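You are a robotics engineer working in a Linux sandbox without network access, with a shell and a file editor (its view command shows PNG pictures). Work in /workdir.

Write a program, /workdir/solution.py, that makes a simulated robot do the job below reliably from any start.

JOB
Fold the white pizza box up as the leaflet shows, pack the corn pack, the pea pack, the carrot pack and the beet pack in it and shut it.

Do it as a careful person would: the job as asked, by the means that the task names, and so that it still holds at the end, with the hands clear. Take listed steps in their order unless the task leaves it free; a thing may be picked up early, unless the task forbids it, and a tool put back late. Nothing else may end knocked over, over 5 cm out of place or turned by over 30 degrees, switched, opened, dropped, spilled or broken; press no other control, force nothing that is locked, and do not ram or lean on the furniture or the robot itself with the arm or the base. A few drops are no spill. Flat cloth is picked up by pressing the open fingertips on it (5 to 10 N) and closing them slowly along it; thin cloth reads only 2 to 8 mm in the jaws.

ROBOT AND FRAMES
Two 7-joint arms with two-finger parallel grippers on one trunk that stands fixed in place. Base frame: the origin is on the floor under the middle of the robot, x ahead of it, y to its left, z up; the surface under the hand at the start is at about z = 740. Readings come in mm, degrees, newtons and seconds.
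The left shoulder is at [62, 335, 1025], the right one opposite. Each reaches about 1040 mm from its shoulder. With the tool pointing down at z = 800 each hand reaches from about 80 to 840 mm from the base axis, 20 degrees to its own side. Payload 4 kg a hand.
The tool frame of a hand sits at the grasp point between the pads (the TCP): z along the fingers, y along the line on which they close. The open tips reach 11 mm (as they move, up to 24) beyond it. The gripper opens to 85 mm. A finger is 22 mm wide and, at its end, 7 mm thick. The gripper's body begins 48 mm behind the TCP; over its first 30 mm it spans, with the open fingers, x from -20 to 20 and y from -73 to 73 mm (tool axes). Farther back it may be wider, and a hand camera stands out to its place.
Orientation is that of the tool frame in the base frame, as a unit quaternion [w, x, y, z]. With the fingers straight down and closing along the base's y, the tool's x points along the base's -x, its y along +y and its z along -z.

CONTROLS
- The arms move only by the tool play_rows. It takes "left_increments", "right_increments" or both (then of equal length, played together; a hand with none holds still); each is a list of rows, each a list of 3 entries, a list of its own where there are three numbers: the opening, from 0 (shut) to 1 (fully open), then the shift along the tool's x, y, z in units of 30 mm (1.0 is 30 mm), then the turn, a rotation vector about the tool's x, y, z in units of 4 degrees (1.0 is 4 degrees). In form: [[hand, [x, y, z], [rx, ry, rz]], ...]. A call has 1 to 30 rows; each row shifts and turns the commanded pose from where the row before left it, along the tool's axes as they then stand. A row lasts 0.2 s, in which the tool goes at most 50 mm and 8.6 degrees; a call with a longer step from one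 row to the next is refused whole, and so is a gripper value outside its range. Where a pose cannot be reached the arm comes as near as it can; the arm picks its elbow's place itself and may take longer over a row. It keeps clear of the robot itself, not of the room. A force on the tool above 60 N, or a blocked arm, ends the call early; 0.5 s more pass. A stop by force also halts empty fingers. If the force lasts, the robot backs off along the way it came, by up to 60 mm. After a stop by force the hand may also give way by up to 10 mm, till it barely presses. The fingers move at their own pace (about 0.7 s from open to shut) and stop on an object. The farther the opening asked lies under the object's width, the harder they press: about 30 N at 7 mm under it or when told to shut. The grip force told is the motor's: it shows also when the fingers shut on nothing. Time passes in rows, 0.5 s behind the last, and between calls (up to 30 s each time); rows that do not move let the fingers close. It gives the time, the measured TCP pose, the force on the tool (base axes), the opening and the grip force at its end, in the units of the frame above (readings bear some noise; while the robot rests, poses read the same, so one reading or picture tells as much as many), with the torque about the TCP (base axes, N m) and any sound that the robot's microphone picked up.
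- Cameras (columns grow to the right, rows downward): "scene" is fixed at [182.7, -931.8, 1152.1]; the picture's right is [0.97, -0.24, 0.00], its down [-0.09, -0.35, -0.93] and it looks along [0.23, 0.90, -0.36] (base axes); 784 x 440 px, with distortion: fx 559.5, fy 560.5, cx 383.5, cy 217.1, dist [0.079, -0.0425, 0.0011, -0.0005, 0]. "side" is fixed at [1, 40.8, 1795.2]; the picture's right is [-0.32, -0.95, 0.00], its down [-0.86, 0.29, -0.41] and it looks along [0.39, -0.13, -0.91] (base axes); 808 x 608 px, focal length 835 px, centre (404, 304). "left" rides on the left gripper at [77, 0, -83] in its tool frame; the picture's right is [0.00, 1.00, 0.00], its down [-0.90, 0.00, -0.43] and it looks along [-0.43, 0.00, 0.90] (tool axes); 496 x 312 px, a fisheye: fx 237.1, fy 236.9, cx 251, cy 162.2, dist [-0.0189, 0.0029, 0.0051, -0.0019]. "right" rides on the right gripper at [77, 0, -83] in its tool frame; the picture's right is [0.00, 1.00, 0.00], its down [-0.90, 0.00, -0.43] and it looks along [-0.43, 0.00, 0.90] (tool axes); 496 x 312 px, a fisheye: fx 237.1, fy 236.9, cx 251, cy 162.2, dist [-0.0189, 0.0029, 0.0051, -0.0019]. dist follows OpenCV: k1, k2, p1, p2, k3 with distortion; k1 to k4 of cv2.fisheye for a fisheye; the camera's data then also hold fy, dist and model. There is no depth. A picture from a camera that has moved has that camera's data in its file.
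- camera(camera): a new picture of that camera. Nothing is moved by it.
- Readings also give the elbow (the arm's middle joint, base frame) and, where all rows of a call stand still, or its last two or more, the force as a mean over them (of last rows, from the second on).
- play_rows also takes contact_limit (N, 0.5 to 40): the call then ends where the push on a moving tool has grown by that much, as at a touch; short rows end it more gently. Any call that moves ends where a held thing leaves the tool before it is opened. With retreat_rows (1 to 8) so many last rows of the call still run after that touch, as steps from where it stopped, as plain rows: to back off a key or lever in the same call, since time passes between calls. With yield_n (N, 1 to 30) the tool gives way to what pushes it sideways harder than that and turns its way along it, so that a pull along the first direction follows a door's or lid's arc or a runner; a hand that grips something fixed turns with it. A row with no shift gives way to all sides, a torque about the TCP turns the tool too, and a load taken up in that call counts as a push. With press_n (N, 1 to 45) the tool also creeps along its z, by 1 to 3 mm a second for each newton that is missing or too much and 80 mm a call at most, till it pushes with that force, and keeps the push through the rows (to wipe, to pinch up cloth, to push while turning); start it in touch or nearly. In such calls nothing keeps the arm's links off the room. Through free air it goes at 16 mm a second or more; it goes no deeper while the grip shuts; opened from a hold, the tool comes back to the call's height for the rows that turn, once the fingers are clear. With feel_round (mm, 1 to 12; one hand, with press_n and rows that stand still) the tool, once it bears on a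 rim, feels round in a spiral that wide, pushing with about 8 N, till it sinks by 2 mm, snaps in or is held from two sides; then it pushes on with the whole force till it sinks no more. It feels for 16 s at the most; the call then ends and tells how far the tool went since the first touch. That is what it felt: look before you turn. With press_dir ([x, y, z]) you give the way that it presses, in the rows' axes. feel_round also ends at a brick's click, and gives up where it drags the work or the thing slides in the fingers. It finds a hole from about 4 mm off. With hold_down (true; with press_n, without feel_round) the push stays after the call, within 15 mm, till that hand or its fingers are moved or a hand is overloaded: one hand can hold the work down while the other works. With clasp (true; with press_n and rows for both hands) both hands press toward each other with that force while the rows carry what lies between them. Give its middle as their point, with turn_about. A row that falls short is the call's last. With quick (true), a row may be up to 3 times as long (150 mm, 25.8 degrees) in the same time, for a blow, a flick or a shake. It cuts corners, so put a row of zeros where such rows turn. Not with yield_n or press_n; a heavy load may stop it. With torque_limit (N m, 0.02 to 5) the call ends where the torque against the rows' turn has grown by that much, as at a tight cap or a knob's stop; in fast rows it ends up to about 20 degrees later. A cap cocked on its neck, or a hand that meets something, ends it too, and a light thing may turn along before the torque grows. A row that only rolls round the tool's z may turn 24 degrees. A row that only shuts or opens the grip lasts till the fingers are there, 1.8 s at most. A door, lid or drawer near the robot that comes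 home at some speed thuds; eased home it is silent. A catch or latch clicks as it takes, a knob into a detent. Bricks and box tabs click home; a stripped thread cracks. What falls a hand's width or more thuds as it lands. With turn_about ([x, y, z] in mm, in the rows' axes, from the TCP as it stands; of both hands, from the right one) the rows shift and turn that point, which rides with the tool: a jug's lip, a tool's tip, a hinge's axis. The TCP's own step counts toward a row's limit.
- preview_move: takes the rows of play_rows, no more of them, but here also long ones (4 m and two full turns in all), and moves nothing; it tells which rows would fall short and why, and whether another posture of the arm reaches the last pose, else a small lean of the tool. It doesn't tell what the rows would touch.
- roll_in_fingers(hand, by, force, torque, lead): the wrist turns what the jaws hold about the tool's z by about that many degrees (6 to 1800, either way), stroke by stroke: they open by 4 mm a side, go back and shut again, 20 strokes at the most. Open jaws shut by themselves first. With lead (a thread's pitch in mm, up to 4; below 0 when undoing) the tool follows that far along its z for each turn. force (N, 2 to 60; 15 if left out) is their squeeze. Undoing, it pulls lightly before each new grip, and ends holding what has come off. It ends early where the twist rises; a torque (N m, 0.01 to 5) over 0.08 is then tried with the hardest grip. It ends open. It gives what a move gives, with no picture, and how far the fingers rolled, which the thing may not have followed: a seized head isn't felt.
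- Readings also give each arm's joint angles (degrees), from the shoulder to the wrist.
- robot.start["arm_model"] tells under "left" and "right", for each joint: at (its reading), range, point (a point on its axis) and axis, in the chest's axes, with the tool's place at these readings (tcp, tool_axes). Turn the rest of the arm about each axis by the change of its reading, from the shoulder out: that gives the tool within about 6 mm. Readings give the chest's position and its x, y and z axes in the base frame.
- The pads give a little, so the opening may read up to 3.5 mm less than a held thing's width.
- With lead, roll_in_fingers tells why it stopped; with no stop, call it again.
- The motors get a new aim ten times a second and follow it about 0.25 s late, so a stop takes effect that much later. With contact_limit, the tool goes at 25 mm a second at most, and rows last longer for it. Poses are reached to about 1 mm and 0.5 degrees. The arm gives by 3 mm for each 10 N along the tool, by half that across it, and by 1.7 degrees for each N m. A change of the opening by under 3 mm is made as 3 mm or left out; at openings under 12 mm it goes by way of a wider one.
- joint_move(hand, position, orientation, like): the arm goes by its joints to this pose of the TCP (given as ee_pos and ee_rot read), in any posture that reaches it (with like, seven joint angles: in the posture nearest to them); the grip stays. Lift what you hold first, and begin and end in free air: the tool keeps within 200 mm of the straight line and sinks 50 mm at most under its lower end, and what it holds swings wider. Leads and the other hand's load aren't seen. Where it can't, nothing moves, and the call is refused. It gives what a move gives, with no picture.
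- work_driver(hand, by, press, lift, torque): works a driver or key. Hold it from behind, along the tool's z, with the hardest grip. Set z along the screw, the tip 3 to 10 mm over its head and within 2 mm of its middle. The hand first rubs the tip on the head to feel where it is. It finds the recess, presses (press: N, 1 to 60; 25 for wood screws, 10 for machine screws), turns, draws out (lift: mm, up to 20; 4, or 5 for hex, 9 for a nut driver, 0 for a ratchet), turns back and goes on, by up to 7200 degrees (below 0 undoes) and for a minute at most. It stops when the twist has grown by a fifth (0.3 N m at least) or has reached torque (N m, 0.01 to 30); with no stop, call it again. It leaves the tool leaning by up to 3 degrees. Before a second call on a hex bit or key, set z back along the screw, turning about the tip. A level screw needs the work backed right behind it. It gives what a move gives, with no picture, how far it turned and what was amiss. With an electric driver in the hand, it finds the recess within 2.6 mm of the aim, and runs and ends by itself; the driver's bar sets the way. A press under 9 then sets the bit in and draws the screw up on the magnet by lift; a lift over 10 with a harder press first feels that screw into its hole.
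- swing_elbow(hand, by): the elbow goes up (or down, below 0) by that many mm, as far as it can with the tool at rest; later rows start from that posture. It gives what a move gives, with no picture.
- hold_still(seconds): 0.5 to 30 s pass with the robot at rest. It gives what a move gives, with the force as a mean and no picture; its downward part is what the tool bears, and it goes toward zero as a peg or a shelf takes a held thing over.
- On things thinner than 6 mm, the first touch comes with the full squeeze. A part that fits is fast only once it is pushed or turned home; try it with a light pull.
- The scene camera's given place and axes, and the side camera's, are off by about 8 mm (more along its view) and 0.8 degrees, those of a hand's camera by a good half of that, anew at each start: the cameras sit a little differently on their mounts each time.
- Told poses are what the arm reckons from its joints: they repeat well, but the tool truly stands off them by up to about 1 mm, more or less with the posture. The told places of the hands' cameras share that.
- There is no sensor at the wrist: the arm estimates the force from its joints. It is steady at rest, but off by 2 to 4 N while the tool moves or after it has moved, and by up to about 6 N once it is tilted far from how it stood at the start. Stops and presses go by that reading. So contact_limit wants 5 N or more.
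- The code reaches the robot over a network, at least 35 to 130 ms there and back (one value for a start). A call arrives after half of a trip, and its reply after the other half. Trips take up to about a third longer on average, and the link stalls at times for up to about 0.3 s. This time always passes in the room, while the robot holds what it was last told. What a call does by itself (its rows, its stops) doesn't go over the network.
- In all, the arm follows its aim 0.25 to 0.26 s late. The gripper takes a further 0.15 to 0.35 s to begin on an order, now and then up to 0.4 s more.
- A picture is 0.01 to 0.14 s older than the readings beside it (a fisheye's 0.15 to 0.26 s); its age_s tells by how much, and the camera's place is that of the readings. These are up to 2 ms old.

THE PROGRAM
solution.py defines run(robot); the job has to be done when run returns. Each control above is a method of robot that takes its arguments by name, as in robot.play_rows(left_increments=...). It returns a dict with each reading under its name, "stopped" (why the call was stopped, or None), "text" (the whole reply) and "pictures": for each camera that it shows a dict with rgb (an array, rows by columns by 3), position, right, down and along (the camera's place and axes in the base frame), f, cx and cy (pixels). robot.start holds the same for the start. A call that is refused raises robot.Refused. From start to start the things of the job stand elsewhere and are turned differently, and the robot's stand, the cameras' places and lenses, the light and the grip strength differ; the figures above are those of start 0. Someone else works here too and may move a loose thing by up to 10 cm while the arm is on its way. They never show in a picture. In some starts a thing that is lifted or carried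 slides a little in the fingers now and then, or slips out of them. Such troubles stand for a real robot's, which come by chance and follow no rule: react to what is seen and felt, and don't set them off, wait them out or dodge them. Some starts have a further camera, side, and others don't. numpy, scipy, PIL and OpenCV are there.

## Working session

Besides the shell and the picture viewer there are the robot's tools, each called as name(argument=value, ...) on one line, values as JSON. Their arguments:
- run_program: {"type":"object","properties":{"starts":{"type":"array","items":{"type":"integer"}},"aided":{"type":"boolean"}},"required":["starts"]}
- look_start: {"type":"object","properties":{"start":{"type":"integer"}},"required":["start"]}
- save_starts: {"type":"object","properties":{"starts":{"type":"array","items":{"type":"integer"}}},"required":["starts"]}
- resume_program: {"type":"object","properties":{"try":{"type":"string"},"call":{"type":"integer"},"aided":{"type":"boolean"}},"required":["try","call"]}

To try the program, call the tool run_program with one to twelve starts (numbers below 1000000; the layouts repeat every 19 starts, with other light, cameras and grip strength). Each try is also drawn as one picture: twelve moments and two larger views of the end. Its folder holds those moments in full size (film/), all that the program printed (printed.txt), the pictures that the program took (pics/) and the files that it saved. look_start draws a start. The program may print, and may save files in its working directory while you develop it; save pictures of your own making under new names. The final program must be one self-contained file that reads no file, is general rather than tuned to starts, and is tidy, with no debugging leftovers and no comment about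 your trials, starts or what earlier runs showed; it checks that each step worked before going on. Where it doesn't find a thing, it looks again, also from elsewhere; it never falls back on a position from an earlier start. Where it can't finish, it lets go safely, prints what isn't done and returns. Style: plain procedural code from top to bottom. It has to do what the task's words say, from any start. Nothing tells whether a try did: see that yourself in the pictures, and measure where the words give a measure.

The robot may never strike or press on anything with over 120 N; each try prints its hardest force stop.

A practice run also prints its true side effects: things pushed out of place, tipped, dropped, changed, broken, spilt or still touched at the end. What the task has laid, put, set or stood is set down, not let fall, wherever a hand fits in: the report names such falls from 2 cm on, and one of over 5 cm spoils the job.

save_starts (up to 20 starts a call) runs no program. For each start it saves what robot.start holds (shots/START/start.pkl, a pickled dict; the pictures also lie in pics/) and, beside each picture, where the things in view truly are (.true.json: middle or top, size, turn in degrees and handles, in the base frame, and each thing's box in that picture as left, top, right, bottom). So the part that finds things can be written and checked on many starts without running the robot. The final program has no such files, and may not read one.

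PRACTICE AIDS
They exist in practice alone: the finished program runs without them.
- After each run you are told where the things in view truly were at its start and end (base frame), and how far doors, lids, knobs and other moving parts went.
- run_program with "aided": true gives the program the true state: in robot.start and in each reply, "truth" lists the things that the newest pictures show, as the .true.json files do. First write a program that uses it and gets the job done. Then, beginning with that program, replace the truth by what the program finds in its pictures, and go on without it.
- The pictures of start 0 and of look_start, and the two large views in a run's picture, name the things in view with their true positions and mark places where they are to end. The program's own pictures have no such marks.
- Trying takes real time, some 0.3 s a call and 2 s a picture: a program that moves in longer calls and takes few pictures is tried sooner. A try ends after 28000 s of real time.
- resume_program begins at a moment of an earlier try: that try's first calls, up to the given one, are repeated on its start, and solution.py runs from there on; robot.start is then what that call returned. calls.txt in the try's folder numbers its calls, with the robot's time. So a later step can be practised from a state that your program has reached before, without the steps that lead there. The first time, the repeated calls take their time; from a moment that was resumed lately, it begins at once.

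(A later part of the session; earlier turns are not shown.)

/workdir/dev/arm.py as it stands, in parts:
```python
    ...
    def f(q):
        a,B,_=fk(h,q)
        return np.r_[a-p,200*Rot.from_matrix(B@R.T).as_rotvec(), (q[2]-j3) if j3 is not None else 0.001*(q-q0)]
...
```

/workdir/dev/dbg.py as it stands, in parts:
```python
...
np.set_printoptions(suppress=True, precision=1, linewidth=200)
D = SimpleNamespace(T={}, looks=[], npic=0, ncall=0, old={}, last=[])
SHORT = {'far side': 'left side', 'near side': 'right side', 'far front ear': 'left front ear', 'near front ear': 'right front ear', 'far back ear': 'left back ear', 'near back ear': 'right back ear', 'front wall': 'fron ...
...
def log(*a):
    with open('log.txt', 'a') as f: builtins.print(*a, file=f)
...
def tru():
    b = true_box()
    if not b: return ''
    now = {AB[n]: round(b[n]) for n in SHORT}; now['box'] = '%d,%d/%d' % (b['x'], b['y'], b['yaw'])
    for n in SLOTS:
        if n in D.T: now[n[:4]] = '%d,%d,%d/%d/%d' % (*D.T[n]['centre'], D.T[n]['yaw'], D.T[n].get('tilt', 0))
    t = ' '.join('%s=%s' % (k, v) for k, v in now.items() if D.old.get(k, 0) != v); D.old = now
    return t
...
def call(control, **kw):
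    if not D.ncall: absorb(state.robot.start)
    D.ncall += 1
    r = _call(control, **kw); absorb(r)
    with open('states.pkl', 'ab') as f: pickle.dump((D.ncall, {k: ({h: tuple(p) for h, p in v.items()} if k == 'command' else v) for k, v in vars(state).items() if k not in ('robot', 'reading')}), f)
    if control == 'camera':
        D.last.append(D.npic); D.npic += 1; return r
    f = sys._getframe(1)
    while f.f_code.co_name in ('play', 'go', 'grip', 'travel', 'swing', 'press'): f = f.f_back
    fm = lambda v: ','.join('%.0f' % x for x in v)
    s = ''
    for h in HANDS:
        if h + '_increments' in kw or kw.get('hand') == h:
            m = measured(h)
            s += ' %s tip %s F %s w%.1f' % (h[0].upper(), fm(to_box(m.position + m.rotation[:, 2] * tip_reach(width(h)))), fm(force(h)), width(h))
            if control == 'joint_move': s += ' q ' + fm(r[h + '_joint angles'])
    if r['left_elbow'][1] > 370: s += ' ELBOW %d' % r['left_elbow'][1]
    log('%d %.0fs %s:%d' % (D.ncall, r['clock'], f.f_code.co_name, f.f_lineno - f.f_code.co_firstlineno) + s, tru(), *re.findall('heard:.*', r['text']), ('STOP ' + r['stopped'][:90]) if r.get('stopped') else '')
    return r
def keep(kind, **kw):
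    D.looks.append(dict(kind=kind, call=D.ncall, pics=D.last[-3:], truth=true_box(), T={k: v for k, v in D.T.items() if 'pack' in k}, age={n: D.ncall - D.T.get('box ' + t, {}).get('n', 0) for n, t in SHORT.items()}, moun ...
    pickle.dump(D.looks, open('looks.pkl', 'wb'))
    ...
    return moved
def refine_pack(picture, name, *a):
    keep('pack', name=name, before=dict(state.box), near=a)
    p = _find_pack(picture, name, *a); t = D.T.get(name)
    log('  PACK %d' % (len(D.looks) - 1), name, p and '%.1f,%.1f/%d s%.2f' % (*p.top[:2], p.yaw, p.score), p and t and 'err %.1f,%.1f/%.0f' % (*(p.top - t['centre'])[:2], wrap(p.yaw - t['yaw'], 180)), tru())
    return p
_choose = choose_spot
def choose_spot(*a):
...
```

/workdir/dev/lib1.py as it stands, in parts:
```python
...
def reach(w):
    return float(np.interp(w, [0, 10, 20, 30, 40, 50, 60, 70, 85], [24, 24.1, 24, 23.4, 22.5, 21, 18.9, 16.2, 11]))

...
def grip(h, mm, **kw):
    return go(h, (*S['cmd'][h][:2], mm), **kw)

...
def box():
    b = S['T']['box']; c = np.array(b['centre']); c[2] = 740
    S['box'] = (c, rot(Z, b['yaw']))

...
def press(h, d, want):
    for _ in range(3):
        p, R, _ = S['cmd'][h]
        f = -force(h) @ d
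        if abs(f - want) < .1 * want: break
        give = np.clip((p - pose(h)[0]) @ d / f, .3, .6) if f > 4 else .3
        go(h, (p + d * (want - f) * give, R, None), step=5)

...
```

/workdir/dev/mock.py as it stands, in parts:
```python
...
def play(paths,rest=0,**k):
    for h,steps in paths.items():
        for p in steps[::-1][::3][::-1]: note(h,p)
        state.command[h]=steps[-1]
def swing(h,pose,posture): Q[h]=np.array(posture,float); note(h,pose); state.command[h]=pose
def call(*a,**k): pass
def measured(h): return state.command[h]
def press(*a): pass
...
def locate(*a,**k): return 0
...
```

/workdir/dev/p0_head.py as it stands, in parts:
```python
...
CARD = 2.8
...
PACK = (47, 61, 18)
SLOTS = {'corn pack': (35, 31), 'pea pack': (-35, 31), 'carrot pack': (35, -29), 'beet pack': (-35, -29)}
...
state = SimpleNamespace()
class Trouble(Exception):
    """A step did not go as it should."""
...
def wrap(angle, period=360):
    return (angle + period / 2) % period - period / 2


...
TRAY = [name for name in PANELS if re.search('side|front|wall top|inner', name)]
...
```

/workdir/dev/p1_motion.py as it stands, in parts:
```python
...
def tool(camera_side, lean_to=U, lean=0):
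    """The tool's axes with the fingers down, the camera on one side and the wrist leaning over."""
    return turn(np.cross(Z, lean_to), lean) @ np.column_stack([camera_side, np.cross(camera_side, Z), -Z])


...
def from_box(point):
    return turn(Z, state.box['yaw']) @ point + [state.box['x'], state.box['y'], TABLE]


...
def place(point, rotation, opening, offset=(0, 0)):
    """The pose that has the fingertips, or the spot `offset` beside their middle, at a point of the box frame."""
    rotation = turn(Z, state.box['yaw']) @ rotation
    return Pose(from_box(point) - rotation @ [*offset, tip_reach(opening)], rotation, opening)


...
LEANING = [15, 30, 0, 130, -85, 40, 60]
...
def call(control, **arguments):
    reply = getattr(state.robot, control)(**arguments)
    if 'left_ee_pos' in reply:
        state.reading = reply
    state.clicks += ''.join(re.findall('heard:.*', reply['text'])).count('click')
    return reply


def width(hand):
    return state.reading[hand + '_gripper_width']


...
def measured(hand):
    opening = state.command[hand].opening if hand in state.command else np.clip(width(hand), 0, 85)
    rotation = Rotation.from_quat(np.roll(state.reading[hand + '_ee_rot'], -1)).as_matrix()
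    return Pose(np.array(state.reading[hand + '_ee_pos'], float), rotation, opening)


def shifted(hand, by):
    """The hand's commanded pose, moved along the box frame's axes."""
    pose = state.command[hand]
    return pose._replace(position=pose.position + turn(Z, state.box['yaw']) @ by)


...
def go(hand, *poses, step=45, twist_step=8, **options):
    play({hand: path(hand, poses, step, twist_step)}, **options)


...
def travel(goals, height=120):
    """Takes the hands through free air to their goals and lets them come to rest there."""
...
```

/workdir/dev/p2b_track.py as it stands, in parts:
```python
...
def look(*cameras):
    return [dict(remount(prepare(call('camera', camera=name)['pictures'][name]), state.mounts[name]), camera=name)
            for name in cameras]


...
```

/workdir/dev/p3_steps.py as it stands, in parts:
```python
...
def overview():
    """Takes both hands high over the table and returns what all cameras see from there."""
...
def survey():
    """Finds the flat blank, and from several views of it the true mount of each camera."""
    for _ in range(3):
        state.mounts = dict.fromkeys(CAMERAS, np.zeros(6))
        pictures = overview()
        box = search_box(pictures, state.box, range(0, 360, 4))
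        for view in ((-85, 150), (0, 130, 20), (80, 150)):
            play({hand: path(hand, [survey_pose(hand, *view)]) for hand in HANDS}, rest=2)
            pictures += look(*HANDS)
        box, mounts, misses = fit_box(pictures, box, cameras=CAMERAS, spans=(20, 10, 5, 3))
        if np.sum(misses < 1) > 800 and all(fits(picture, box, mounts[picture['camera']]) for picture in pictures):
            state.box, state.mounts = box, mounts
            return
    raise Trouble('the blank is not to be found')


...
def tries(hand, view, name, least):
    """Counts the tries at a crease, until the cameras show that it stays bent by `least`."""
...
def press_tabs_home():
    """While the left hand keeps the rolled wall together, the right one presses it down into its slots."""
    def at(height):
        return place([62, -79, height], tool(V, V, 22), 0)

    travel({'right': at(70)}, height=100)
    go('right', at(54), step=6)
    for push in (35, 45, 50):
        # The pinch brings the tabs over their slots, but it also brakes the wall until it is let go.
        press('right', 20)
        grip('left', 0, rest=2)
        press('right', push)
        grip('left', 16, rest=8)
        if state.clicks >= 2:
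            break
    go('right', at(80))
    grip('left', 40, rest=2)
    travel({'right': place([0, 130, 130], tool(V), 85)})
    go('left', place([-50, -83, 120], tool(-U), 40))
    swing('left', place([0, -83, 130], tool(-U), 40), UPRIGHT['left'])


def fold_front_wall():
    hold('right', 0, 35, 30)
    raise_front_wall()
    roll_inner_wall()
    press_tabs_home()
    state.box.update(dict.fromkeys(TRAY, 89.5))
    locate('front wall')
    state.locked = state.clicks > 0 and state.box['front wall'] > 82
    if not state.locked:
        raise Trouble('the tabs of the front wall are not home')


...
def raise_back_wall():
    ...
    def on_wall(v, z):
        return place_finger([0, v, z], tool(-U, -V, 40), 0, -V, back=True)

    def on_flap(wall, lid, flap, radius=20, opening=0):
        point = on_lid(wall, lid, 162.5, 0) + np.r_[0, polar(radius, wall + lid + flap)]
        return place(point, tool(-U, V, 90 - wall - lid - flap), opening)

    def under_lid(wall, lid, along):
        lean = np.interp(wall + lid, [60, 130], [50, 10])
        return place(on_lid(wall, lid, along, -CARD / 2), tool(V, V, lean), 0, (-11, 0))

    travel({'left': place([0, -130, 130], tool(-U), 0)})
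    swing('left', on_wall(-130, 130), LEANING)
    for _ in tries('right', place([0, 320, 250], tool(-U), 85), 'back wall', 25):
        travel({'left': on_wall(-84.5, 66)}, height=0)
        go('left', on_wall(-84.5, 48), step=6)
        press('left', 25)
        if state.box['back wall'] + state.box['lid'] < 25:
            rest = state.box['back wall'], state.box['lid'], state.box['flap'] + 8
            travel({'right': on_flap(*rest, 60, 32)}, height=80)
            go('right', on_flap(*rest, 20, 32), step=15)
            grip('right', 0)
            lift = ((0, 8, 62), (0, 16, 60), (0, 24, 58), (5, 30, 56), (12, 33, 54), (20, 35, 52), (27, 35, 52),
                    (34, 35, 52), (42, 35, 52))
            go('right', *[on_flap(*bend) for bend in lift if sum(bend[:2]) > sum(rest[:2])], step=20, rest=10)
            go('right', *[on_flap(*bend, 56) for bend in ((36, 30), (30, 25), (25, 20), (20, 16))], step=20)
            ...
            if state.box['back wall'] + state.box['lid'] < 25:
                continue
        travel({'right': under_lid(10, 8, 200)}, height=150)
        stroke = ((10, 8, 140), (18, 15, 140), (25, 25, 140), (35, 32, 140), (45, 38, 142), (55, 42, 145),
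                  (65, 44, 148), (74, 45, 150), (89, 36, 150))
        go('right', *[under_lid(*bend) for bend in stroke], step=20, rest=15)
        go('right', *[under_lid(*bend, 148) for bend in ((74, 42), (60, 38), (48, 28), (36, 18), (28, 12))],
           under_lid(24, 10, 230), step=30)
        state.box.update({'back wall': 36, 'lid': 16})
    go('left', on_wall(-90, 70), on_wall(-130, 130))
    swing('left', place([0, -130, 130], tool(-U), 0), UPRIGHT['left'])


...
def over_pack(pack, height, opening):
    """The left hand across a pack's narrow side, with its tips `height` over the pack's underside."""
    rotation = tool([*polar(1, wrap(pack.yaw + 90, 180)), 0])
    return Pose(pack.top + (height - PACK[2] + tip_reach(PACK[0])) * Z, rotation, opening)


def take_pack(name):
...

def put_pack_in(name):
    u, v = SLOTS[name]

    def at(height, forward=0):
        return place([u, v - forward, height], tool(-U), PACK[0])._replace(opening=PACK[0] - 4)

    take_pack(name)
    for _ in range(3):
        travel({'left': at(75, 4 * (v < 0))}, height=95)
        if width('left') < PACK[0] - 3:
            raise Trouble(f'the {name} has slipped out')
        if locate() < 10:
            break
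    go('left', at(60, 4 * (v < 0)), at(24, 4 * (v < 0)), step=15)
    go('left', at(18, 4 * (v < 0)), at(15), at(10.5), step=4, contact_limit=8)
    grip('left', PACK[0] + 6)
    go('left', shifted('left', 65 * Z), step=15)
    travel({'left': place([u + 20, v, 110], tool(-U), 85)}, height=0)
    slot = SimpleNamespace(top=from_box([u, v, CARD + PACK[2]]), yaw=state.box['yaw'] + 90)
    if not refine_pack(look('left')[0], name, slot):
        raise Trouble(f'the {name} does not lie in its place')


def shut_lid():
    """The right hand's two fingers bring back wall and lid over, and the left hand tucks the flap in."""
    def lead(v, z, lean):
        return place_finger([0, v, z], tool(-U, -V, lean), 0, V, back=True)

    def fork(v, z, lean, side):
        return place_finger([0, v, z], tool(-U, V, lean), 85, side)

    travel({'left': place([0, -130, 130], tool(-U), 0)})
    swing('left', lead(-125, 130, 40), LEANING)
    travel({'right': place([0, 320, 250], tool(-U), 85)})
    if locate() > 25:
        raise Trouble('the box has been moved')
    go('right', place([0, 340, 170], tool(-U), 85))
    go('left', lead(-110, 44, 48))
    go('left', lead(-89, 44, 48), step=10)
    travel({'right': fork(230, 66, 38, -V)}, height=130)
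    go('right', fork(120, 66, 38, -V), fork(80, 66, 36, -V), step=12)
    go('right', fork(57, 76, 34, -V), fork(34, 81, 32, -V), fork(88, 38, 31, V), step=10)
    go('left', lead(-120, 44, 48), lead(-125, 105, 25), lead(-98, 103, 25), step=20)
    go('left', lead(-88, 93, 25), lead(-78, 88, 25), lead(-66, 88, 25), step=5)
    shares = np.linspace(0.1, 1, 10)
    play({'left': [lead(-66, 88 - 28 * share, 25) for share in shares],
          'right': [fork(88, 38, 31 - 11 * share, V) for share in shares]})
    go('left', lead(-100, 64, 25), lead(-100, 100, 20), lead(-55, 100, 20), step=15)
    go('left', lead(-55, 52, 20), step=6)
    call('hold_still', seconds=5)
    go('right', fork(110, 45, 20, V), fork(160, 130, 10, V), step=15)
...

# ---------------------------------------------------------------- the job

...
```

```bash
cd /workdir && python3 - <<'E'
s=open('dev/p3_steps.py').read()
s=s.replace("""    state.box.update(dict.fromkeys(TRAY, 89.5))
    locate('front wall')
    state.locked = state.clicks > 0 and state.box['front wall'] > 82
    if not state.locked:
        raise Trouble('the tabs of the front wall are not home')
""","""    if not state.clicks:
        raise Trouble('the tabs of the front wall have not clicked home')
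    state.box.update(dict.fromkeys(TRAY, 89.5))
    state.locked = True
""")
a=s.index("    travel({'left': place([0, -130, 130], tool(-U), 0)})\n    swing('left', on_wall"); b=s.index("        go('left', on_wall(-84.5, 48), step=6)")
s=s[:a]+"""    travel({'left': place([0, -130, 130], tool(-U), 0)})
    travel({'right': place([0, 320, 250], tool(-U), 85)})
    swing('left', on_wall(-130, 130), LEANING)
    go('left', on_wall(-5, 120))
    for _ in tries('right', state.command['right'], 'back wall', 25):
        travel({'left': on_wall(-84.5, 66)}, height=0)
"""+s[b:]
s=s.replace("""        state.box.update({'back wall': 36, 'lid': 16})
    go('left', on_wall(-90, 70), on_wall(-130, 130))
""","""        state.box.update({'back wall': 36, 'lid': 16})
        go('left', on_wall(-84.5, 80), on_wall(-5, 120))
    go('left', on_wall(-130, 130))
""")
s=s.replace("""    for _ in range(3):
        pack = seek_pack(name)
        travel({'left': over_pack(pack, 75, 66)}, height=100)
        pack = refine_pack(look('left')[0], name, pack)
""","""    for height in (75, 110, 140):
        pack = seek_pack(name)
        travel({'left': over_pack(pack, height, 66)}, height=100)
        pack = refine_pack(look('left')[0], pack)
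""")
s=s.replace("""    travel({'left': place([u + 20, v, 110], tool(-U), 85)}, height=0)
    slot = SimpleNamespace(top=from_box([u, v, CARD + PACK[2]]), yaw=state.box['yaw'] + 90)
    if not refine_pack(look('left')[0], name, slot):
        raise Trouble(f'the {name} does not lie in its place')
""","""    slot = SimpleNamespace(top=from_box([u, v, CARD + PACK[2]]), yaw=state.box['yaw'] + 90)
    for beside in (20, 80):
        travel({'left': place([u + beside, v, 110], tool(-U), 85)}, height=0)
        if refine_pack(look('left')[0], slot):
            return
    raise Trouble(f'the {name} does not lie in its place')
""")
s=s.replace("""    travel({'right': place([0, 320, 250], tool(-U), 85)})
    if locate() > 25:
        raise Trouble('the box has been moved')
    go('right', place([0, 340, 170], tool(-U), 85))
    go('left', lead(-110, 44, 48))
""","""    travel({'right': place([0, 320, 250], tool(-U), 85)})
    travel({'left': lead(-15, 110, 40)})
    if locate() > 25:
        raise Trouble('the box has been moved')
    go('right', place([0, 340, 170], tool(-U), 85))
    go('left', lead(-115, 100, 40), lead(-110, 44, 48))
""")
a=s.index("    go('left', lead(-120, 44, 48), lead(-125, 105, 25)"); b=s.index("# ---------------------------------------------------------------- the job")
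s=s[:a]+"""    sprung_back = state.box = state.box | {'back wall': 56, 'lid': 50, 'flap': 64}
    go('left', lead(-120, 44, 48), lead(-125, 105, 25), lead(-98, 103, 25), step=20)
    go('left', lead(-88, 93, 25), lead(-78, 88, 25), lead(-66, 88, 25), step=5)
    leans = np.arange(30, 12, -1)
    play({'left': [lead(np.interp(lean, [13, 18], [-82, -66]), np.interp(lean, [20, 31], [60, 88]), 25) for lean in leans],
          'right': [fork(88, 38, lean, V) for lean in leans]})
    go('left', lead(-100, 64, 25), lead(-100, 95, 20), lead(-55, 95, 20), step=15)
    go('left', lead(-55, 52, 20), step=6, rest=15, contact_limit=25)
    go('right', fork(110, 45, 15, V), fork(160, 130, 10, V), step=15)
    go('left', lead(-55, 95, 20), lead(-130, 130, 30), step=15)
    state.box = sprung_back | {'back wall': 88, 'lid': 93, 'flap': 87}
    locate('lid', pictures=overview())
    if state.box['back wall'] + state.box['lid'] < 176:
        state.box = sprung_back
        raise Trouble('the lid does not stay down')


"""+s[b:]
open('dev/p3_steps.py','w').write(s)
s=open('dev/dbg.py').read()
a=s.index("def refine_pack("); b=s.index("_choose = ")
s=s[:a]+'''_seek = seek_pack
def seek_pack(name):
    D.name = name; return _seek(name)
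def refine_pack(picture, near, *a):
    name = D.name
    keep('pack', name=name, before=dict(state.box), near=(near, *a))
    p = _find_pack(picture, near, *a); t = D.T.get(name)
    log('  PACK %d' % (len(D.looks) - 1), name, p and '%.1f,%.1f/%d s%.2f' % (*p.top[:2], p.yaw, p.score), p and t and 'err %.1f,%.1f/%.0f' % (*(p.top - t['centre'])[:2], wrap(p.yaw - t['yaw'], 180)), tru())
    return p
'''+s[b:]
s=s.replace("        if n in D.T: now[n[:4]]","        if n in D.T and 'shut' not in D.fn: now[n[:4]]").replace("last=[])","last=[], fn='')").replace("    fm = lambda","    D.fn = f.f_code.co_name\n    fm = lambda").replace("if r.get('stopped') else '')","if r.get('stopped') else '', *re.findall('out of reach.*', r['text']))")
open('dev/dbg.py','w').write(s)
E
timeout 300 python3 dev/mock.py "[(400,-130,-90),(465,-130,-45)]"; ./mk
```

```text
[[-175. -126. -175.    2. -175. -117. -175.]
 [ 175.  126.  175.  145.  175.  117.  175.]]
1149 solution.py
Traceback (most recent call last):
  File "/workdir/dev/mock.py", line 35, in <module>
    for f in (fold_wings,fold_flap,raise_back_wall,shut_lid): f()
                                                              ~^^
  File "<string>", line 1012, in shut_lid
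  File "<string>", line 618, in overview
  File "<string>", line 482, in look
TypeError: 'NoneType' object is not subscriptable
```

```bash
cd /workdir && sed -i 's/^def measured(h)/def look(*a): return []\ndef measured(h)/' dev/mock.py && timeout 300 python3 dev/mock.py "[(400,-130,-90),(465,-130,-45)]"
```

```text
[[-175. -126. -175.    2. -175. -117. -175.]
 [ 175.  126.  175.  145.  175.  117.  175.]]
== 400 -130 -90
== 465 -130 -45
```

run_program(starts=[12,13,15,16], aided=true)

```text
start 12: the program ran to its end; ended at 769 s after 522 calls; force stops 0; side effects: none; picture: runs/042_start12/film.png
truly, at the start (base frame, mm): white pizza box middle [334.0, -168.0, 741.0], turned -173.0 degrees; corn pack middle [443.0, 222.0, 753.0], turned 154.0 degrees; white pizza box inside top [334.0, -170.0, 743.0], turned -173.0 degrees; pea pack middle [375.0, 259.0, 753.0], turned 149.0 degrees; carrot pack middle [397.0, 138.0, 753.0], turned 147.0 degrees; beet pack middle [328.0, 175.0, 753.0], turned 153.0 degrees; box folding leaflet middle [729.0, -208.0, 873.0], turned -89.0 degrees; white pizza box left side middle [440.0, -156.0, 741.0], turned to -0.0 degrees (shut 90.0, open 0.0); white pizza box left back ear middle [452.0, -266.0, 741.0], turned to 0.0 degrees (shut 90.0, open 0.0); white pizza box left front ear middle [427.0, -44.0, 741.0], turned to -0.0 degrees (shut 90.0, open 0.0); pack tray middle [386.0, 198.0, 745.0], turned 151.0 degrees; white pizza box back wall middle [347.0, -279.0, 741.0], turned to -0.0 degrees (shut 90.0, open 0.0); white pizza box left lid wing middle [455.0, -377.0, 741.0], turned to 0.0 degrees (shut 90.0, open 0.0); white pizza box front wall middle [321.0, -57.0, 741.0], turned to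 -0.0 degrees (shut 90.0, open 0.0); white pizza box wall top middle [318.0, -29.0, 741.0], turned to -0.0 degrees (shut 90.0, open 0.0); white pizza box inner wall middle [314.0, -1.0, 741.0], turned to 0.0 degrees (shut 90.0, open 0.0)
truly, at the end (base frame, mm): white pizza box middle [429.0, -54.0, 741.0], turned 178.0 degrees; corn pack middle [392.0, -87.0, 752.0], turned 88.0 degrees; white pizza box inside top [428.0, -55.0, 743.0], turned 178.0 degrees; pea pack middle [462.0, -90.0, 752.0], turned 89.0 degrees; carrot pack middle [395.0, -24.0, 752.0], turned 88.0 degrees; beet pack middle [463.0, -26.0, 752.0], turned 88.0 degrees; white pizza box wall top middle [431.0, 30.0, 792.0], turned to 86.8 degrees (shut 90.0, open 0.0); white pizza box lid middle [428.0, -61.0, 789.0], turned to 93.9 degrees (shut 90.0, open 0.0); white pizza box inner wall middle [431.0, 26.0, 767.0], turned to 92.3 degrees (shut 90.0, open 0.0); white pizza box right front ear middle [378.0, 31.0, 767.0], turned to 89.6 degrees (shut 90.0, open 0.0); white pizza box front wall middle [431.0, 33.0, 767.0], turned to 89.4 degrees (shut 90.0, open 0.0); white pizza box lid flap middle [431.0, 22.0, 766.0], turned to 85.9 degrees (shut 90.0, open 0.0); white pizza box left front ear middle [483.0, 28.0, 767.0], turned to 89.6 degrees (shut 90.0, open 0.0); white pizza box right lid wing middle [353.0, -56.0, 770.0], turned to 95.8 degrees (shut 90.0, open 0.0); white pizza box right side middle [347.0, -51.0, 767.0], turned to 89.5 degrees (shut 90.0, open 0.0); white pizza box left lid wing middle [503.0, -60.0, 770.0], turned to 96.9 degrees (shut 90.0, open 0.0)
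truly, parts that move: white pizza box left side turns from 90 (shut) to 0 (open) degrees: -0 at the start, -0 to 141.4 on the way, 89.5 at the end; white pizza box left back ear turns from 90 (shut) to 0 (open) degrees: 0 at the start, -14.2 to 157.4 on the way, 89.5 at the end; white pizza box left front ear turns from 90 (shut) to 0 (open) degrees: -0 at the start, -14.3 to 156 on the way, 89.6 at the end; white pizza box back wall turns from 90 (shut) to 0 (open) degrees: -0 at the start, -1.3 to 90.5 on the way, 87.9 at the end; white pizza box left lid wing turns from 90 (shut) to 0 (open) degrees: 0 at the start, 0 to 163.2 on the way, 96.9 at the end; white pizza box front wall turns from 90 (shut) to 0 (open) degrees: -0 at the start, -0 to 90.5 on the way, 89.4 at the end; white pizza box wall top turns from 90 (shut) to 0 (open) degrees: -0 at the start, -0 to 90 on the way, 86.8 at the end; white pizza box inner wall turns from 90 (shut) to 0 (open) degrees: 0 at the start, 0 to 125.3 on the way, 92.3 at the end
The box is folded, packed and shut.

start 13: the program ran to its end; ended at 762 s after 495 calls; force stops 0; side effects: none; picture: runs/042_start13/film.png
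truly, at the start (base frame, mm): white pizza box middle [343.0, -165.0, 741.0], turned 176.0 degrees; corn pack middle [417.0, 166.0, 753.0], turned 75.0 degrees; white pizza box inside top [343.0, -167.0, 743.0], turned 176.0 degrees; pea pack middle [441.0, 240.0, 753.0], turned 70.0 degrees; carrot pack middle [325.0, 196.0, 753.0], turned 68.0 degrees; beet pack middle [350.0, 270.0, 753.0], turned 74.0 degrees; box folding leaflet middle [669.0, -239.0, 873.0], turned -107.0 degrees; white pizza box left side middle [449.0, -172.0, 741.0], turned to -0.0 degrees (shut 90.0, open 0.0); pack tray middle [383.0, 218.0, 745.0], turned 72.0 degrees; white pizza box left front ear middle [457.0, -60.0, 741.0], turned to -0.0 degrees (shut 90.0, open 0.0); white pizza box left back ear middle [441.0, -283.0, 741.0], turned to 0.0 degrees (shut 90.0, open 0.0); white pizza box front wall middle [351.0, -53.0, 741.0], turned to -0.0 degrees (shut 90.0, open 0.0); white pizza box wall top middle [352.0, -25.0, 741.0], turned to -0.0 degrees (shut 90.0, open 0.0); white pizza box back wall middle [335.0, -276.0, 741.0], turned to -0.0 degrees (shut 90.0, open 0.0); white pizza box inner wall middle [354.0, 3.0, 741.0], turned to 0.0 degrees (shut 90.0, open 0.0); white pizza box left lid wing middle [424.0, -393.0, 741.0], turned to 0.0 degrees (shut 90.0, open 0.0)
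truly, at the end (base frame, mm): white pizza box middle [406.0, -35.0, 741.0], turned 179.0 degrees; corn pack middle [370.0, -68.0, 752.0], turned 89.0 degrees; white pizza box inside top [406.0, -37.0, 743.0], turned 179.0 degrees; pea pack middle [440.0, -69.0, 752.0], turned 89.0 degrees; carrot pack middle [371.0, -4.0, 752.0], turned 89.0 degrees; beet pack middle [441.0, -6.0, 752.0], turned 89.0 degrees; white pizza box wall top middle [409.0, 49.0, 792.0], turned to 87.8 degrees (shut 90.0, open 0.0); white pizza box lid middle [406.0, -42.0, 789.0], turned to 94.0 degrees (shut 90.0, open 0.0); white pizza box inner wall middle [408.0, 45.0, 767.0], turned to 91.3 degrees (shut 90.0, open 0.0); white pizza box front wall middle [409.0, 52.0, 767.0], turned to 89.4 degrees (shut 90.0, open 0.0); white pizza box lid flap middle [408.0, 40.0, 766.0], turned to 85.8 degrees (shut 90.0, open 0.0); white pizza box right front ear middle [356.0, 50.0, 767.0], turned to 89.6 degrees (shut 90.0, open 0.0); white pizza box left front ear middle [461.0, 47.0, 767.0], turned to 89.6 degrees (shut 90.0, open 0.0); white pizza box right lid wing middle [331.0, -37.0, 770.0], turned to 95.3 degrees (shut 90.0, open 0.0); white pizza box left lid wing middle [481.0, -41.0, 770.0], turned to 96.6 degrees (shut 90.0, open 0.0); white pizza box right side middle [325.0, -33.0, 767.0], turned to 89.5 degrees (shut 90.0, open 0.0)
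truly, parts that move: white pizza box left side turns from 90 (shut) to 0 (open) degrees: -0 at the start, -0 to 142.4 on the way, 89.5 at the end; white pizza box left front ear turns from 90 (shut) to 0 (open) degrees: -0 at the start, -17.6 to 157 on the way, 89.6 at the end; white pizza box left back ear turns from 90 (shut) to 0 (open) degrees: 0 at the start, -17.6 to 157.8 on the way, 89.5 at the end; white pizza box front wall turns from 90 (shut) to 0 (open) degrees: -0 at the start, -0 to 91.5 on the way, 89.4 at the end; white pizza box wall top turns from 90 (shut) to 0 (open) degrees: -0 at the start, -0 to 91 on the way, 87.8 at the end; white pizza box back wall turns from 90 (shut) to 0 (open) degrees: -0 at the start, -1 to 90.5 on the way, 87.6 at the end; white pizza box inner wall turns from 90 (shut) to 0 (open) degrees: 0 at the start, 0 to 120.4 on the way, 91.3 at the end; white pizza box left lid wing turns from 90 (shut) to 0 (open) degrees: 0 at the start, 0 to 162.7 on the way, 96.6 at the end
The box is folded, packed and shut.

start 15: the program ran to its end; ended at 758 s after 483 calls; force stops 0; side effects: none; picture: runs/042_start15/film.png
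truly, at the start (base frame, mm): white pizza box middle [423.0, -194.0, 741.0], turned 179.0 degrees; corn pack middle [437.0, 90.0, 753.0], turned 93.0 degrees; white pizza box inside top [423.0, -196.0, 743.0], turned 179.0 degrees; pea pack middle [437.0, 168.0, 753.0], turned 88.0 degrees; carrot pack middle [341.0, 90.0, 753.0], turned 86.0 degrees; beet pack middle [341.0, 168.0, 753.0], turned 92.0 degrees; white pizza box left side middle [530.0, -196.0, 741.0], turned to -0.0 degrees (shut 90.0, open 0.0); white pizza box left back ear middle [528.0, -307.0, 741.0], turned to 0.0 degrees (shut 90.0, open 0.0); white pizza box back wall middle [421.0, -306.0, 741.0], turned to -0.0 degrees (shut 90.0, open 0.0); box folding leaflet middle [705.0, -169.0, 873.0], turned -96.0 degrees; pack tray middle [389.0, 129.0, 745.0], turned 90.0 degrees; white pizza box left lid wing middle [516.0, -417.0, 741.0], turned to 0.0 degrees (shut 90.0, open 0.0); white pizza box left front ear middle [531.0, -83.0, 741.0], turned to -0.0 degrees (shut 90.0, open 0.0); white pizza box lid middle [420.0, -412.0, 741.0], turned to 0.0 degrees (shut 90.0, open 0.0); white pizza box right side middle [316.0, -192.0, 741.0], turned to -0.0 degrees (shut 90.0, open 0.0); white pizza box front wall middle [425.0, -82.0, 741.0], turned to -0.0 degrees (shut 90.0, open 0.0)
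truly, at the end (base frame, mm): white pizza box middle [433.0, -76.0, 741.0], turned 180.0 degrees; corn pack middle [397.0, -110.0, 752.0], turned 90.0 degrees; white pizza box inside top [433.0, -78.0, 743.0], turned 180.0 degrees; pea pack middle [466.0, -110.0, 752.0], turned 90.0 degrees; carrot pack middle [397.0, -46.0, 752.0], turned 90.0 degrees; beet pack middle [467.0, -47.0, 752.0], turned 90.0 degrees; white pizza box wall top middle [433.0, 7.0, 792.0], turned to 89.4 degrees (shut 90.0, open 0.0); white pizza box lid middle [433.0, -83.0, 789.0], turned to 94.1 degrees (shut 90.0, open 0.0); white pizza box right front ear middle [381.0, 7.0, 767.0], turned to 89.6 degrees (shut 90.0, open 0.0); white pizza box inner wall middle [433.0, 3.0, 767.0], turned to 89.8 degrees (shut 90.0, open 0.0); white pizza box front wall middle [433.0, 10.0, 767.0], turned to 89.4 degrees (shut 90.0, open 0.0); white pizza box lid flap middle [433.0, -1.0, 766.0], turned to 85.7 degrees (shut 90.0, open 0.0); white pizza box left front ear middle [486.0, 7.0, 767.0], turned to 89.6 degrees (shut 90.0, open 0.0); white pizza box right lid wing middle [358.0, -80.0, 770.0], turned to 96.3 degrees (shut 90.0, open 0.0); white pizza box right side middle [351.0, -76.0, 767.0], turned to 89.5 degrees (shut 90.0, open 0.0); white pizza box left lid wing middle [507.0, -81.0, 770.0], turned to 97.1 degrees (shut 90.0, open 0.0)
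truly, parts that move: white pizza box left side turns from 90 (shut) to 0 (open) degrees: -0 at the start, -0 to 141.8 on the way, 89.5 at the end; white pizza box left back ear turns from 90 (shut) to 0 (open) degrees: 0 at the start, -15 to 157.2 on the way, 89.4 at the end; white pizza box back wall turns from 90 (shut) to 0 (open) degrees: -0 at the start, -0.3 to 90.5 on the way, 87.6 at the end; white pizza box left lid wing turns from 90 (shut) to 0 (open) degrees: 0 at the start, 0 to 163.4 on the way, 97.1 at the end; white pizza box left front ear turns from 90 (shut) to 0 (open) degrees: -0 at the start, -15 to 156.7 on the way, 89.6 at the end; white pizza box lid turns from 90 (shut) to 0 (open) degrees: 0 at the start, 0 to 94.1 on the way, 94.1 at the end; white pizza box right side turns from 90 (shut) to 0 (open) degrees: -0 at the start, -0 to 141.3 on the way, 89.5 at the end; white pizza box front wall turns from 90 (shut) to 0 (open) degrees: -0 at the start, -0 to 91.5 on the way, 89.4 at the end
The box is folded, packed and shut.

start 16: the program ran to its end; ended at 818 s after 555 calls; force stops 0; side effects: none; picture: runs/042_start16/film.png
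truly, at the start (base frame, mm): white pizza box middle [458.0, -164.0, 741.0], turned 172.0 degrees; corn pack middle [475.0, 138.0, 753.0], turned 93.0 degrees; white pizza box inside top [458.0, -166.0, 743.0], turned 172.0 degrees; pea pack middle [475.0, 216.0, 753.0], turned 88.0 degrees; carrot pack middle [379.0, 138.0, 753.0], turned 86.0 degrees; beet pack middle [379.0, 216.0, 753.0], turned 92.0 degrees; box folding leaflet middle [698.0, -111.0, 873.0], turned -91.0 degrees; white pizza box left side middle [564.0, -179.0, 741.0], turned to -0.0 degrees (shut 90.0, open 0.0); white pizza box left back ear middle [548.0, -289.0, 741.0], turned to 0.0 degrees (shut 90.0, open 0.0); white pizza box back wall middle [443.0, -275.0, 741.0], turned to -0.0 degrees (shut 90.0, open 0.0); white pizza box left front ear middle [579.0, -67.0, 741.0], turned to -0.0 degrees (shut 90.0, open 0.0); white pizza box front wall middle [473.0, -53.0, 741.0], turned to -0.0 degrees (shut 90.0, open 0.0); white pizza box wall top middle [477.0, -25.0, 741.0], turned to -0.0 degrees (shut 90.0, open 0.0); white pizza box right side middle [352.0, -150.0, 741.0], turned to -0.0 degrees (shut 90.0, open 0.0); pack tray middle [427.0, 177.0, 745.0], turned 90.0 degrees; white pizza box inner wall middle [481.0, 2.0, 741.0], turned to -0.0 degrees (shut 90.0, open 0.0)
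truly, at the end (base frame, mm): white pizza box middle [419.0, -42.0, 741.0], turned -180.0 degrees; corn pack middle [384.0, -77.0, 752.0], turned 91.0 degrees; white pizza box inside top [419.0, -44.0, 743.0], turned -180.0 degrees; pea pack middle [453.0, -76.0, 752.0], turned 91.0 degrees; carrot pack middle [383.0, -13.0, 752.0], turned 91.0 degrees; beet pack middle [452.0, -11.0, 752.0], turned 91.0 degrees; white pizza box wall top middle [418.0, 41.0, 792.0], turned to 84.0 degrees (shut 90.0, open 0.0); white pizza box lid middle [419.0, -49.0, 789.0], turned to 94.0 degrees (shut 90.0, open 0.0); white pizza box inner wall middle [418.0, 37.0, 768.0], turned to 95.2 degrees (shut 90.0, open 0.0); white pizza box front wall middle [418.0, 44.0, 767.0], turned to 89.5 degrees (shut 90.0, open 0.0); white pizza box lid flap middle [418.0, 33.0, 766.0], turned to 85.7 degrees (shut 90.0, open 0.0); white pizza box right front ear middle [366.0, 41.0, 767.0], turned to 89.6 degrees (shut 90.0, open 0.0); white pizza box left front ear middle [471.0, 41.0, 767.0], turned to 89.6 degrees (shut 90.0, open 0.0); white pizza box right lid wing middle [344.0, -47.0, 770.0], turned to 95.6 degrees (shut 90.0, open 0.0); white pizza box right side middle [337.0, -43.0, 767.0], turned to 89.5 degrees (shut 90.0, open 0.0); white pizza box left lid wing middle [494.0, -46.0, 770.0], turned to 96.1 degrees (shut 90.0, open 0.0)
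truly, parts that move: white pizza box left side turns from 90 (shut) to 0 (open) degrees: -0 at the start, -0 to 141.1 on the way, 89.5 at the end; white pizza box left back ear turns from 90 (shut) to 0 (open) degrees: 0 at the start, -13.7 to 157 on the way, 89.6 at the end; white pizza box back wall turns from 90 (shut) to 0 (open) degrees: -0 at the start, -0.3 to 90.5 on the way, 87.6 at the end; white pizza box left front ear turns from 90 (shut) to 0 (open) degrees: -0 at the start, -13.7 to 156.9 on the way, 89.6 at the end; white pizza box front wall turns from 90 (shut) to 0 (open) degrees: -0 at the start, -0 to 91.4 on the way, 89.5 at the end; white pizza box wall top turns from 90 (shut) to 0 (open) degrees: -0 at the start, -0 to 87.4 on the way, 84 at the end; white pizza box right side turns from 90 (shut) to 0 (open) degrees: -0 at the start, -0 to 142.3 on the way, 89.5 at the end; white pizza box inner wall turns from 90 (shut) to 0 (open) degrees: -0 at the start, -0 to 119.8 on the way, 95.2 at the end
Setback: the pea pack has slipped out
Setback: the pea pack has slipped out
The box is folded, packed and shut.
```

```bash
cd /workdir; cp solution.py dev/sol_042.py; ./lg 16 "press_tabs" | cut -c1-130; ./lg 16 | grep -B9 -A3 "slipped" | cut -c1-200; ./lg 16 "shut_lid" | tail -9 | cut -c1-150;  ./lg 12 "roll_inner" | cut -c1-130
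```

```text
245 357s press_tabs_home:5 R tip 61,-79,70 F 0,0,2 w0.0 FS=88 NS=88 WT=56 IW=120 
246 358s press_tabs_home:6 R tip 62,-79,55 F 2,-1,7 w0.0 WT=57 
247 359s press_tabs_home:9 R tip 62,-79,55 F 4,1,15 w0.0 WT=58 IW=119 
248 360s press_tabs_home:9 R tip 61,-79,55 F 4,2,18 w0.0 WT=60 IW=118 
249 360s press_tabs_home:9 R tip 62,-79,54 F 5,3,19 w0.0 WT=66 IW=113 
250 362s press_tabs_home:10 L tip -51,-83,24 F -1,-1,1 w9.2 WT=69 IW=111 
251 363s press_tabs_home:11 R tip 62,-79,54 F 6,4,30 w0.0  
252 364s press_tabs_home:11 R tip 61,-79,54 F 6,4,32 w0.0  
253 367s press_tabs_home:12 L tip -51,-83,24 F -0,-0,-2 w16.3 FS=89 NS=89 FRW=89 WT=87 IW=92 box=432,-136/178 heard: click, click 
254 368s press_tabs_home:15 R tip 63,-79,80 F -1,-1,-0 w0.0  
255 370s press_tabs_home:16 L tip -51,-83,26 F 1,1,-2 w40.5  
256 372s press_tabs_home:17 R tip -0,130,130 F 2,-1,2 w84.7  
257 373s press_tabs_home:18 L tip -51,-83,119 F -0,1,-1 w40.5  
258 376s press_tabs_home:19 L tip -0,-83,130 F -0,2,-1 w40.5 q 44,38,-2,81,1,61,-45  
424 635s seek_pack:3 L tip 26,-247,200 F 1,1,-1 w85.3  
  PACK 50 pea pack 477.4,216.6/87 s0.81 err 2.4,0.6/-1 
426 639s take_pack:3 L tip -41,-266,81 F 0,2,-1 w66.3  
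  PACK 51 pea pack 476.7,216.6/88 s0.76 err 1.7,0.6/0 
428 640s take_pack:9 L tip -39,-266,38 F -1,2,0 w66.3  
429 642s take_pack:10 L tip -39,-265,12 F -0,1,-0 w66.3  
430 644s take_pack:11 L tip -39,-265,8 F 0,1,0 w47.3 pea =475,217,753/88/0 
431 646s put_pack_in:8 L tip -38,-190,73 F -1,1,-2 w43.2 pea =477,214,753/87/0 STOP stopped in row 4 (left hand): the held thing left the tool; the commanded pose is now the 
432 648s put_pack_in:8 L tip -34,31,75 F 0,2,-2 w43.2 R tip -1,323,249 F 0,-0,0 w84.7  
## Setback: the pea pack has slipped out
433 650s let_go:10 L tip -34,30,177 F -1,1,-4 w43.2  
434 651s let_go:10 R tip -1,322,249 F 0,-0,0 w84.7  
435 652s overview:5 L tip -22,31,238 F -1,1,-1 w43.2  
--
456 672s seek_pack:3 L tip 8,-243,199 F -0,-0,-1 w84.7  
  PACK 55 pea pack 479.1,215.2/86 s0.81 err 2.1,1.2/-1 
458 676s take_pack:3 L tip -61,-258,81 F -0,2,-1 w65.6  
  PACK 56 pea pack 479.1,215.2/88 s0.75 err 2.1,1.2/1 
460 678s take_pack:9 L tip -60,-258,37 F -0,1,-1 w65.6  
461 679s take_pack:10 L tip -59,-258,12 F -1,-0,-1 w65.6  
462 681s take_pack:11 L tip -59,-258,8 F -1,-0,-1 w47.3 pea =477,215,753/88/0 
463 682s put_pack_in:8 L tip -50,-143,74 F 0,1,-2 w42.8 pea =474,166,753/86/0 STOP stopped in row 5 (left hand): the held thing left the tool; the commanded pose is now the 
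464 684s put_pack_in:8 L tip -35,31,74 F 0,1,-1 w42.8 R tip 13,239,269 F -1,-1,4 w84.7 BW=37 
## Setback: the pea pack has slipped out
465 686s let_go:10 L tip -35,31,178 F 1,3,-3 w42.8  
466 687s let_go:10 R tip 13,239,269 F -1,-1,4 w84.7  
467 688s overview:5 L tip -30,31,239 F -1,1,-1 w42.8  
537 782s shut_lid:18 R tip 1,115,40 F -1,4,2 w84.7 FBE=90 NBE=90 BW=90 LID=24 box=419,-41/180 
538 784s shut_lid:19 R tip 1,52,60 F -1,2,2 w85.7 LID=65 box=419,-40/180 
539 786s shut_lid:21 L tip -0,-104,100 F -0,-0,-1 w0.0 FLAP=56 box=419,-37/180 
540 788s shut_lid:22 L tip -1,-74,85 F -1,-4,-2 w0.0 FBE=89 NBE=89 BW=85 LID=71 FLAP=110 box=419,-38/180 
541 793s shut_lid:24 L tip -1,-89,57 F -0,-1,-2 w0.0 R tip 1,47,48 F 0,-0,1 w85.7 FBE=90 NBE=90 FRW=89 BW=88 LID=87 FLAP=92 box=419,-42/180 
542 795s shut_lid:26 L tip -0,-62,93 F -0,0,-1 w0.0 FW=96 
543 800s shut_lid:27 L tip -0,-62,50 F 1,1,-0 w0.0 FRW=90 LID=94 FLAP=86 
544 803s shut_lid:28 R tip 1,119,138 F 1,-1,-0 w84.7 FS=90 
545 805s shut_lid:29 L tip -1,-137,127 F -1,-0,-2 w0.0  
254 351s roll_inner_wall:5 L tip -49,-199,121 F 1,1,2 w85.2 q 8,36,1,115,-72,48,51 FFE=87 
255 352s roll_inner_wall:6 L tip -50,-192,50 F 1,-1,2 w46.4  
256 356s roll_inner_wall:7 L tip -50,-82,63 F 2,-2,2 w46.4 FFE=88 FRW=80 WT=6 IW=59 
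257 358s roll_inner_wall:8 L tip -51,-70,38 F 1,-0,5 w46.8 FFE=91 NFE=91 FRW=90 WT=12 IW=90 
258 359s roll_inner_wall:10 L tip -51,-71,33 F 1,0,4 w36.8 FFE=90 NFE=90 WT=10 IW=111 
259 361s roll_inner_wall:10 L tip -52,-74,33 F 2,-1,5 w29.2 WT=12 IW=120 
260 363s roll_inner_wall:10 L tip -52,-78,32 F 1,6,5 w23.2 FS=85 NS=85 WT=23 IW=122 box=421,-149/182 
261 364s roll_inner_wall:10 L tip -51,-81,30 F 4,1,13 w17.2 FS=87 NS=87 WT=33 IW=125 
```

View /workdir/runs/042_start16/film.png

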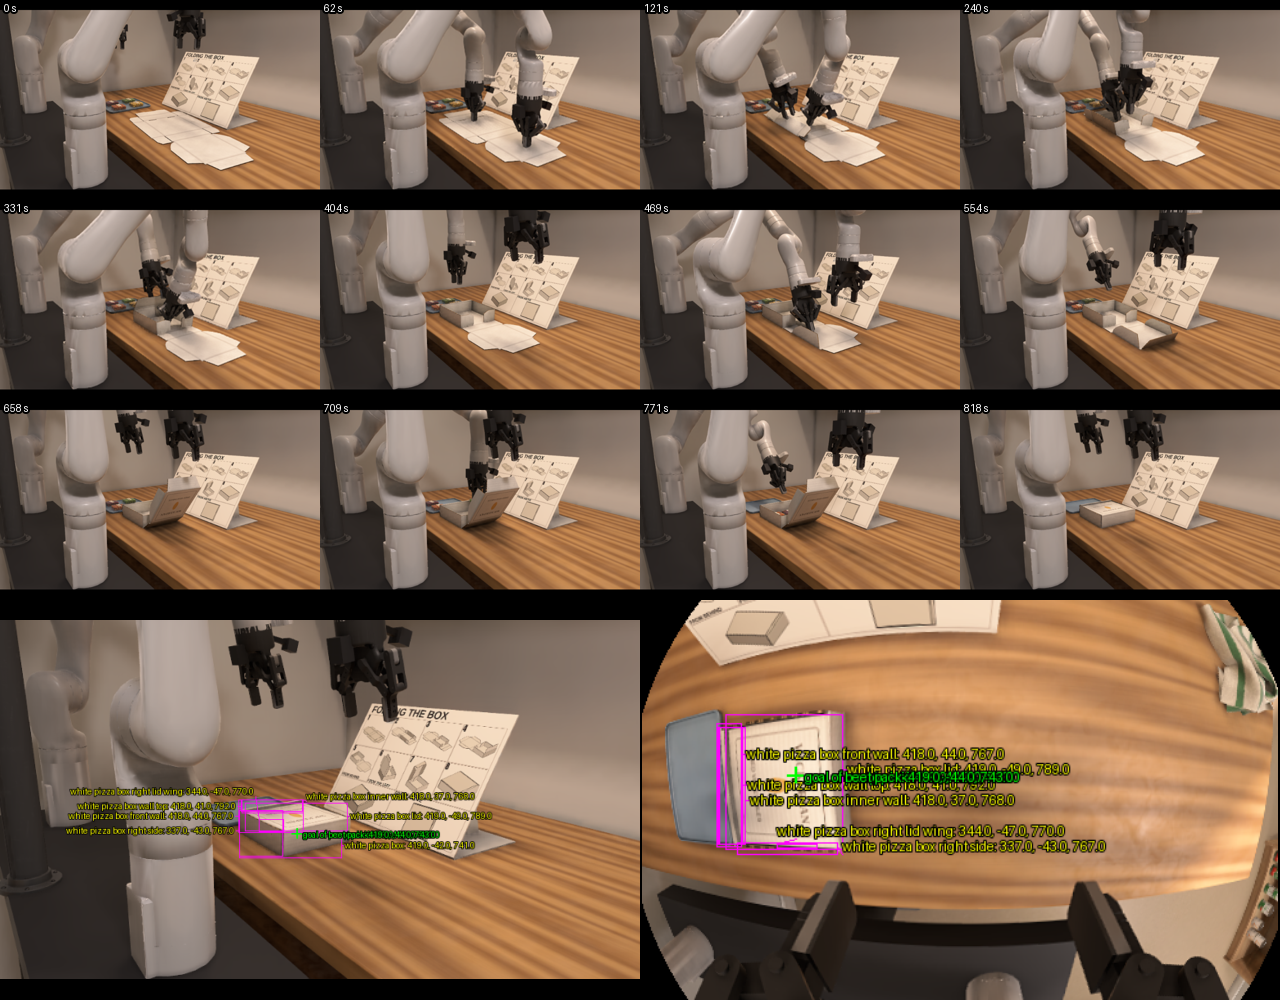

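```bash
cd /workdir && python3 - <<'E'
s=open('dev/p3_steps.py').read()
s=s.replace("""        if state.clicks >= 2:
            break
    go('right', at(80))
""","""        if state.clicks >= 2:
            break
    press('right', 48)
    call('hold_still', seconds=2)
    go('right', at(80))
""")
a=s.index("def put_pack_in("); b=s.index("def shut_lid(")
s=s[:a]+'''def lies_in_place(name):
    u, v = SLOTS[name]
    slot = SimpleNamespace(top=from_box([u, v, CARD + PACK[2]]), yaw=state.box['yaw'] + 90)
    for beside in (20, 80):
        travel({'left': place([u + beside, v, 110], tool(-U), 85)}, height=0)
        pack = refine_pack(look('left')[0], slot)
        if pack and abs(pack.top - slot.top).max() < 6 and abs(pack.yaw - slot.yaw) < 8:
            return True
    return False


def put_pack_in(name):
    u, v = SLOTS[name]

    def at(height):
        # In the front row the fingers' knuckles have to pass the back row's packs.
        forward = 4 if v < 0 and height > 15 else 0
        return place([u, v - forward, height], tool(-U), PACK[0])._replace(opening=PACK[0] - 4)

    take_pack(name)
    for _ in range(4):
        travel({'left': at(75)}, height=95)
        if width('left') < PACK[0] - 3:
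            raise Trouble(f'the {name} has slipped out')
        if locate() < 10:
            go('left', at(70), at(18), at(15), at(10.5), step=5, contact_limit=8)
            if measured('left').position[2] < at(20).position[2]:
                break
    else:
        raise Trouble(f'the {name} does not get down to its place')
    grip('left', PACK[0] + 6)
    go('left', shifted('left', 65 * Z), step=15)
    if not lies_in_place(name):
        raise Trouble(f'the {name} does not lie in its place')


'''+s[b:]
open('dev/p3_steps.py','w').write(s)
E
grep -n "forward\|knuckle" dev/steps_ok033.py dev/lib1.py | head; grep -n -A22 "^def pack" dev/steps_ok033.py | cut -c1-170; ./lg 16 "put_pack_in" | tail -13 | cut -c1-120
```

```text
146:def pack():
147-    h = 'left'
148-    swing(h, W([0, -130, 130], tool(-U)), [45, 30, 0, 100, 0, 45, -50])
149-    for name, u, v in (('corn', 33, 32), ('pea', -33, 32), ('carrot', 33, -30), ('beet', -33, -30)):
150-        look('scene'); box(); t = S['T'][name + ' pack']
151-        a = np.radians((t['yaw'] + 180) % 180 - 90); R = frame(-Z, [np.cos(a), np.sin(a), 0])
152-        at = lambda z, w: (np.r_[t['centre'][:2], 744 + z + reach(47)], R, w)
153-        travel(100, left=at(30, 62)); go(h, at(9, 62), step=12); grip(h, 43); st(h, 'grip %s' % S['r']['left_grasp_force'], True)
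154-        o = (0, 0, reach(47))
155-        x = v - 5 * (v < 0)
156-        travel(90, left=W([u, x, 70], tool(-U), o))
157-        go(h, W([u, x, 17], tool(-U), o), step=15); go(h, W([u, v, 15], tool(-U), o), W([u, v, 11], tool(-U), o), step=4); st(h, 'down')
158-        grip(h, 53); go(h, W([u, v, 70], tool(-U), o), step=15); st(h, 'up')
159-    go(h, W([30, 0, 130], tool(-U), w=85)); look('left')
160-    go(h, W([0, -130, 130], tool(-U), w=0))
161-    swing('left', wall(-130, 130), [15, 30, 0, 130, -85, 40, 60])
162-
163-def lead(v, z, lean):
164-    R = tool(-U, -V, lean)
165-    return W([0, v, z], R, (0, np.sign(R[:, 1] @ V) * 7, 24), 0)
166-
167-def fork(v, z, lean, side):
168-    R = tool(-U, V, lean)
490 716s put_pack_in:19 L tip -15,31,111 F -0,1,-2 w85.3  
499 730s put_pack_in:8 L tip 34,-33,74 F 1,2,-1 w47.3 carr=384,-12,820/90/0 
503 733s put_pack_in:13 L tip 34,-33,24 F -1,3,-0 w47.3 carr=384,-10,770/90/1 
504 734s put_pack_in:14 L tip 35,-28,10 F -1,2,-1 w47.3 carr=384,-15,756/90/0 
505 736s put_pack_in:15 L tip 35,-29,12 F -1,2,-1 w53.0 corn=384,-79,752/91/0 carr=384,-15,752/91/0 
506 737s put_pack_in:16 L tip 35,-29,77 F -1,1,-2 w53.0  
507 739s put_pack_in:19 L tip 55,-29,110 F -0,2,-1 w85.3  
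516 752s put_pack_in:8 L tip -35,-33,75 F -1,1,-3 w47.3 beet=452,-11,820/90/0 
520 754s put_pack_in:13 L tip -36,-34,24 F -0,1,-2 w47.3 beet=452,-10,769/90/1 
521 756s put_pack_in:14 L tip -35,-30,11 F -1,0,0 w47.3 beet=452,-14,756/90/1 
522 757s put_pack_in:15 L tip -35,-30,12 F -1,0,0 w53.0 pea =453,-78,752/91/0 beet=452,-14,752/91/0 
523 759s put_pack_in:16 L tip -36,-29,78 F -1,2,-3 w53.0  
524 760s put_pack_in:19 L tip -15,-29,110 F -0,2,-2 w85.3  
```

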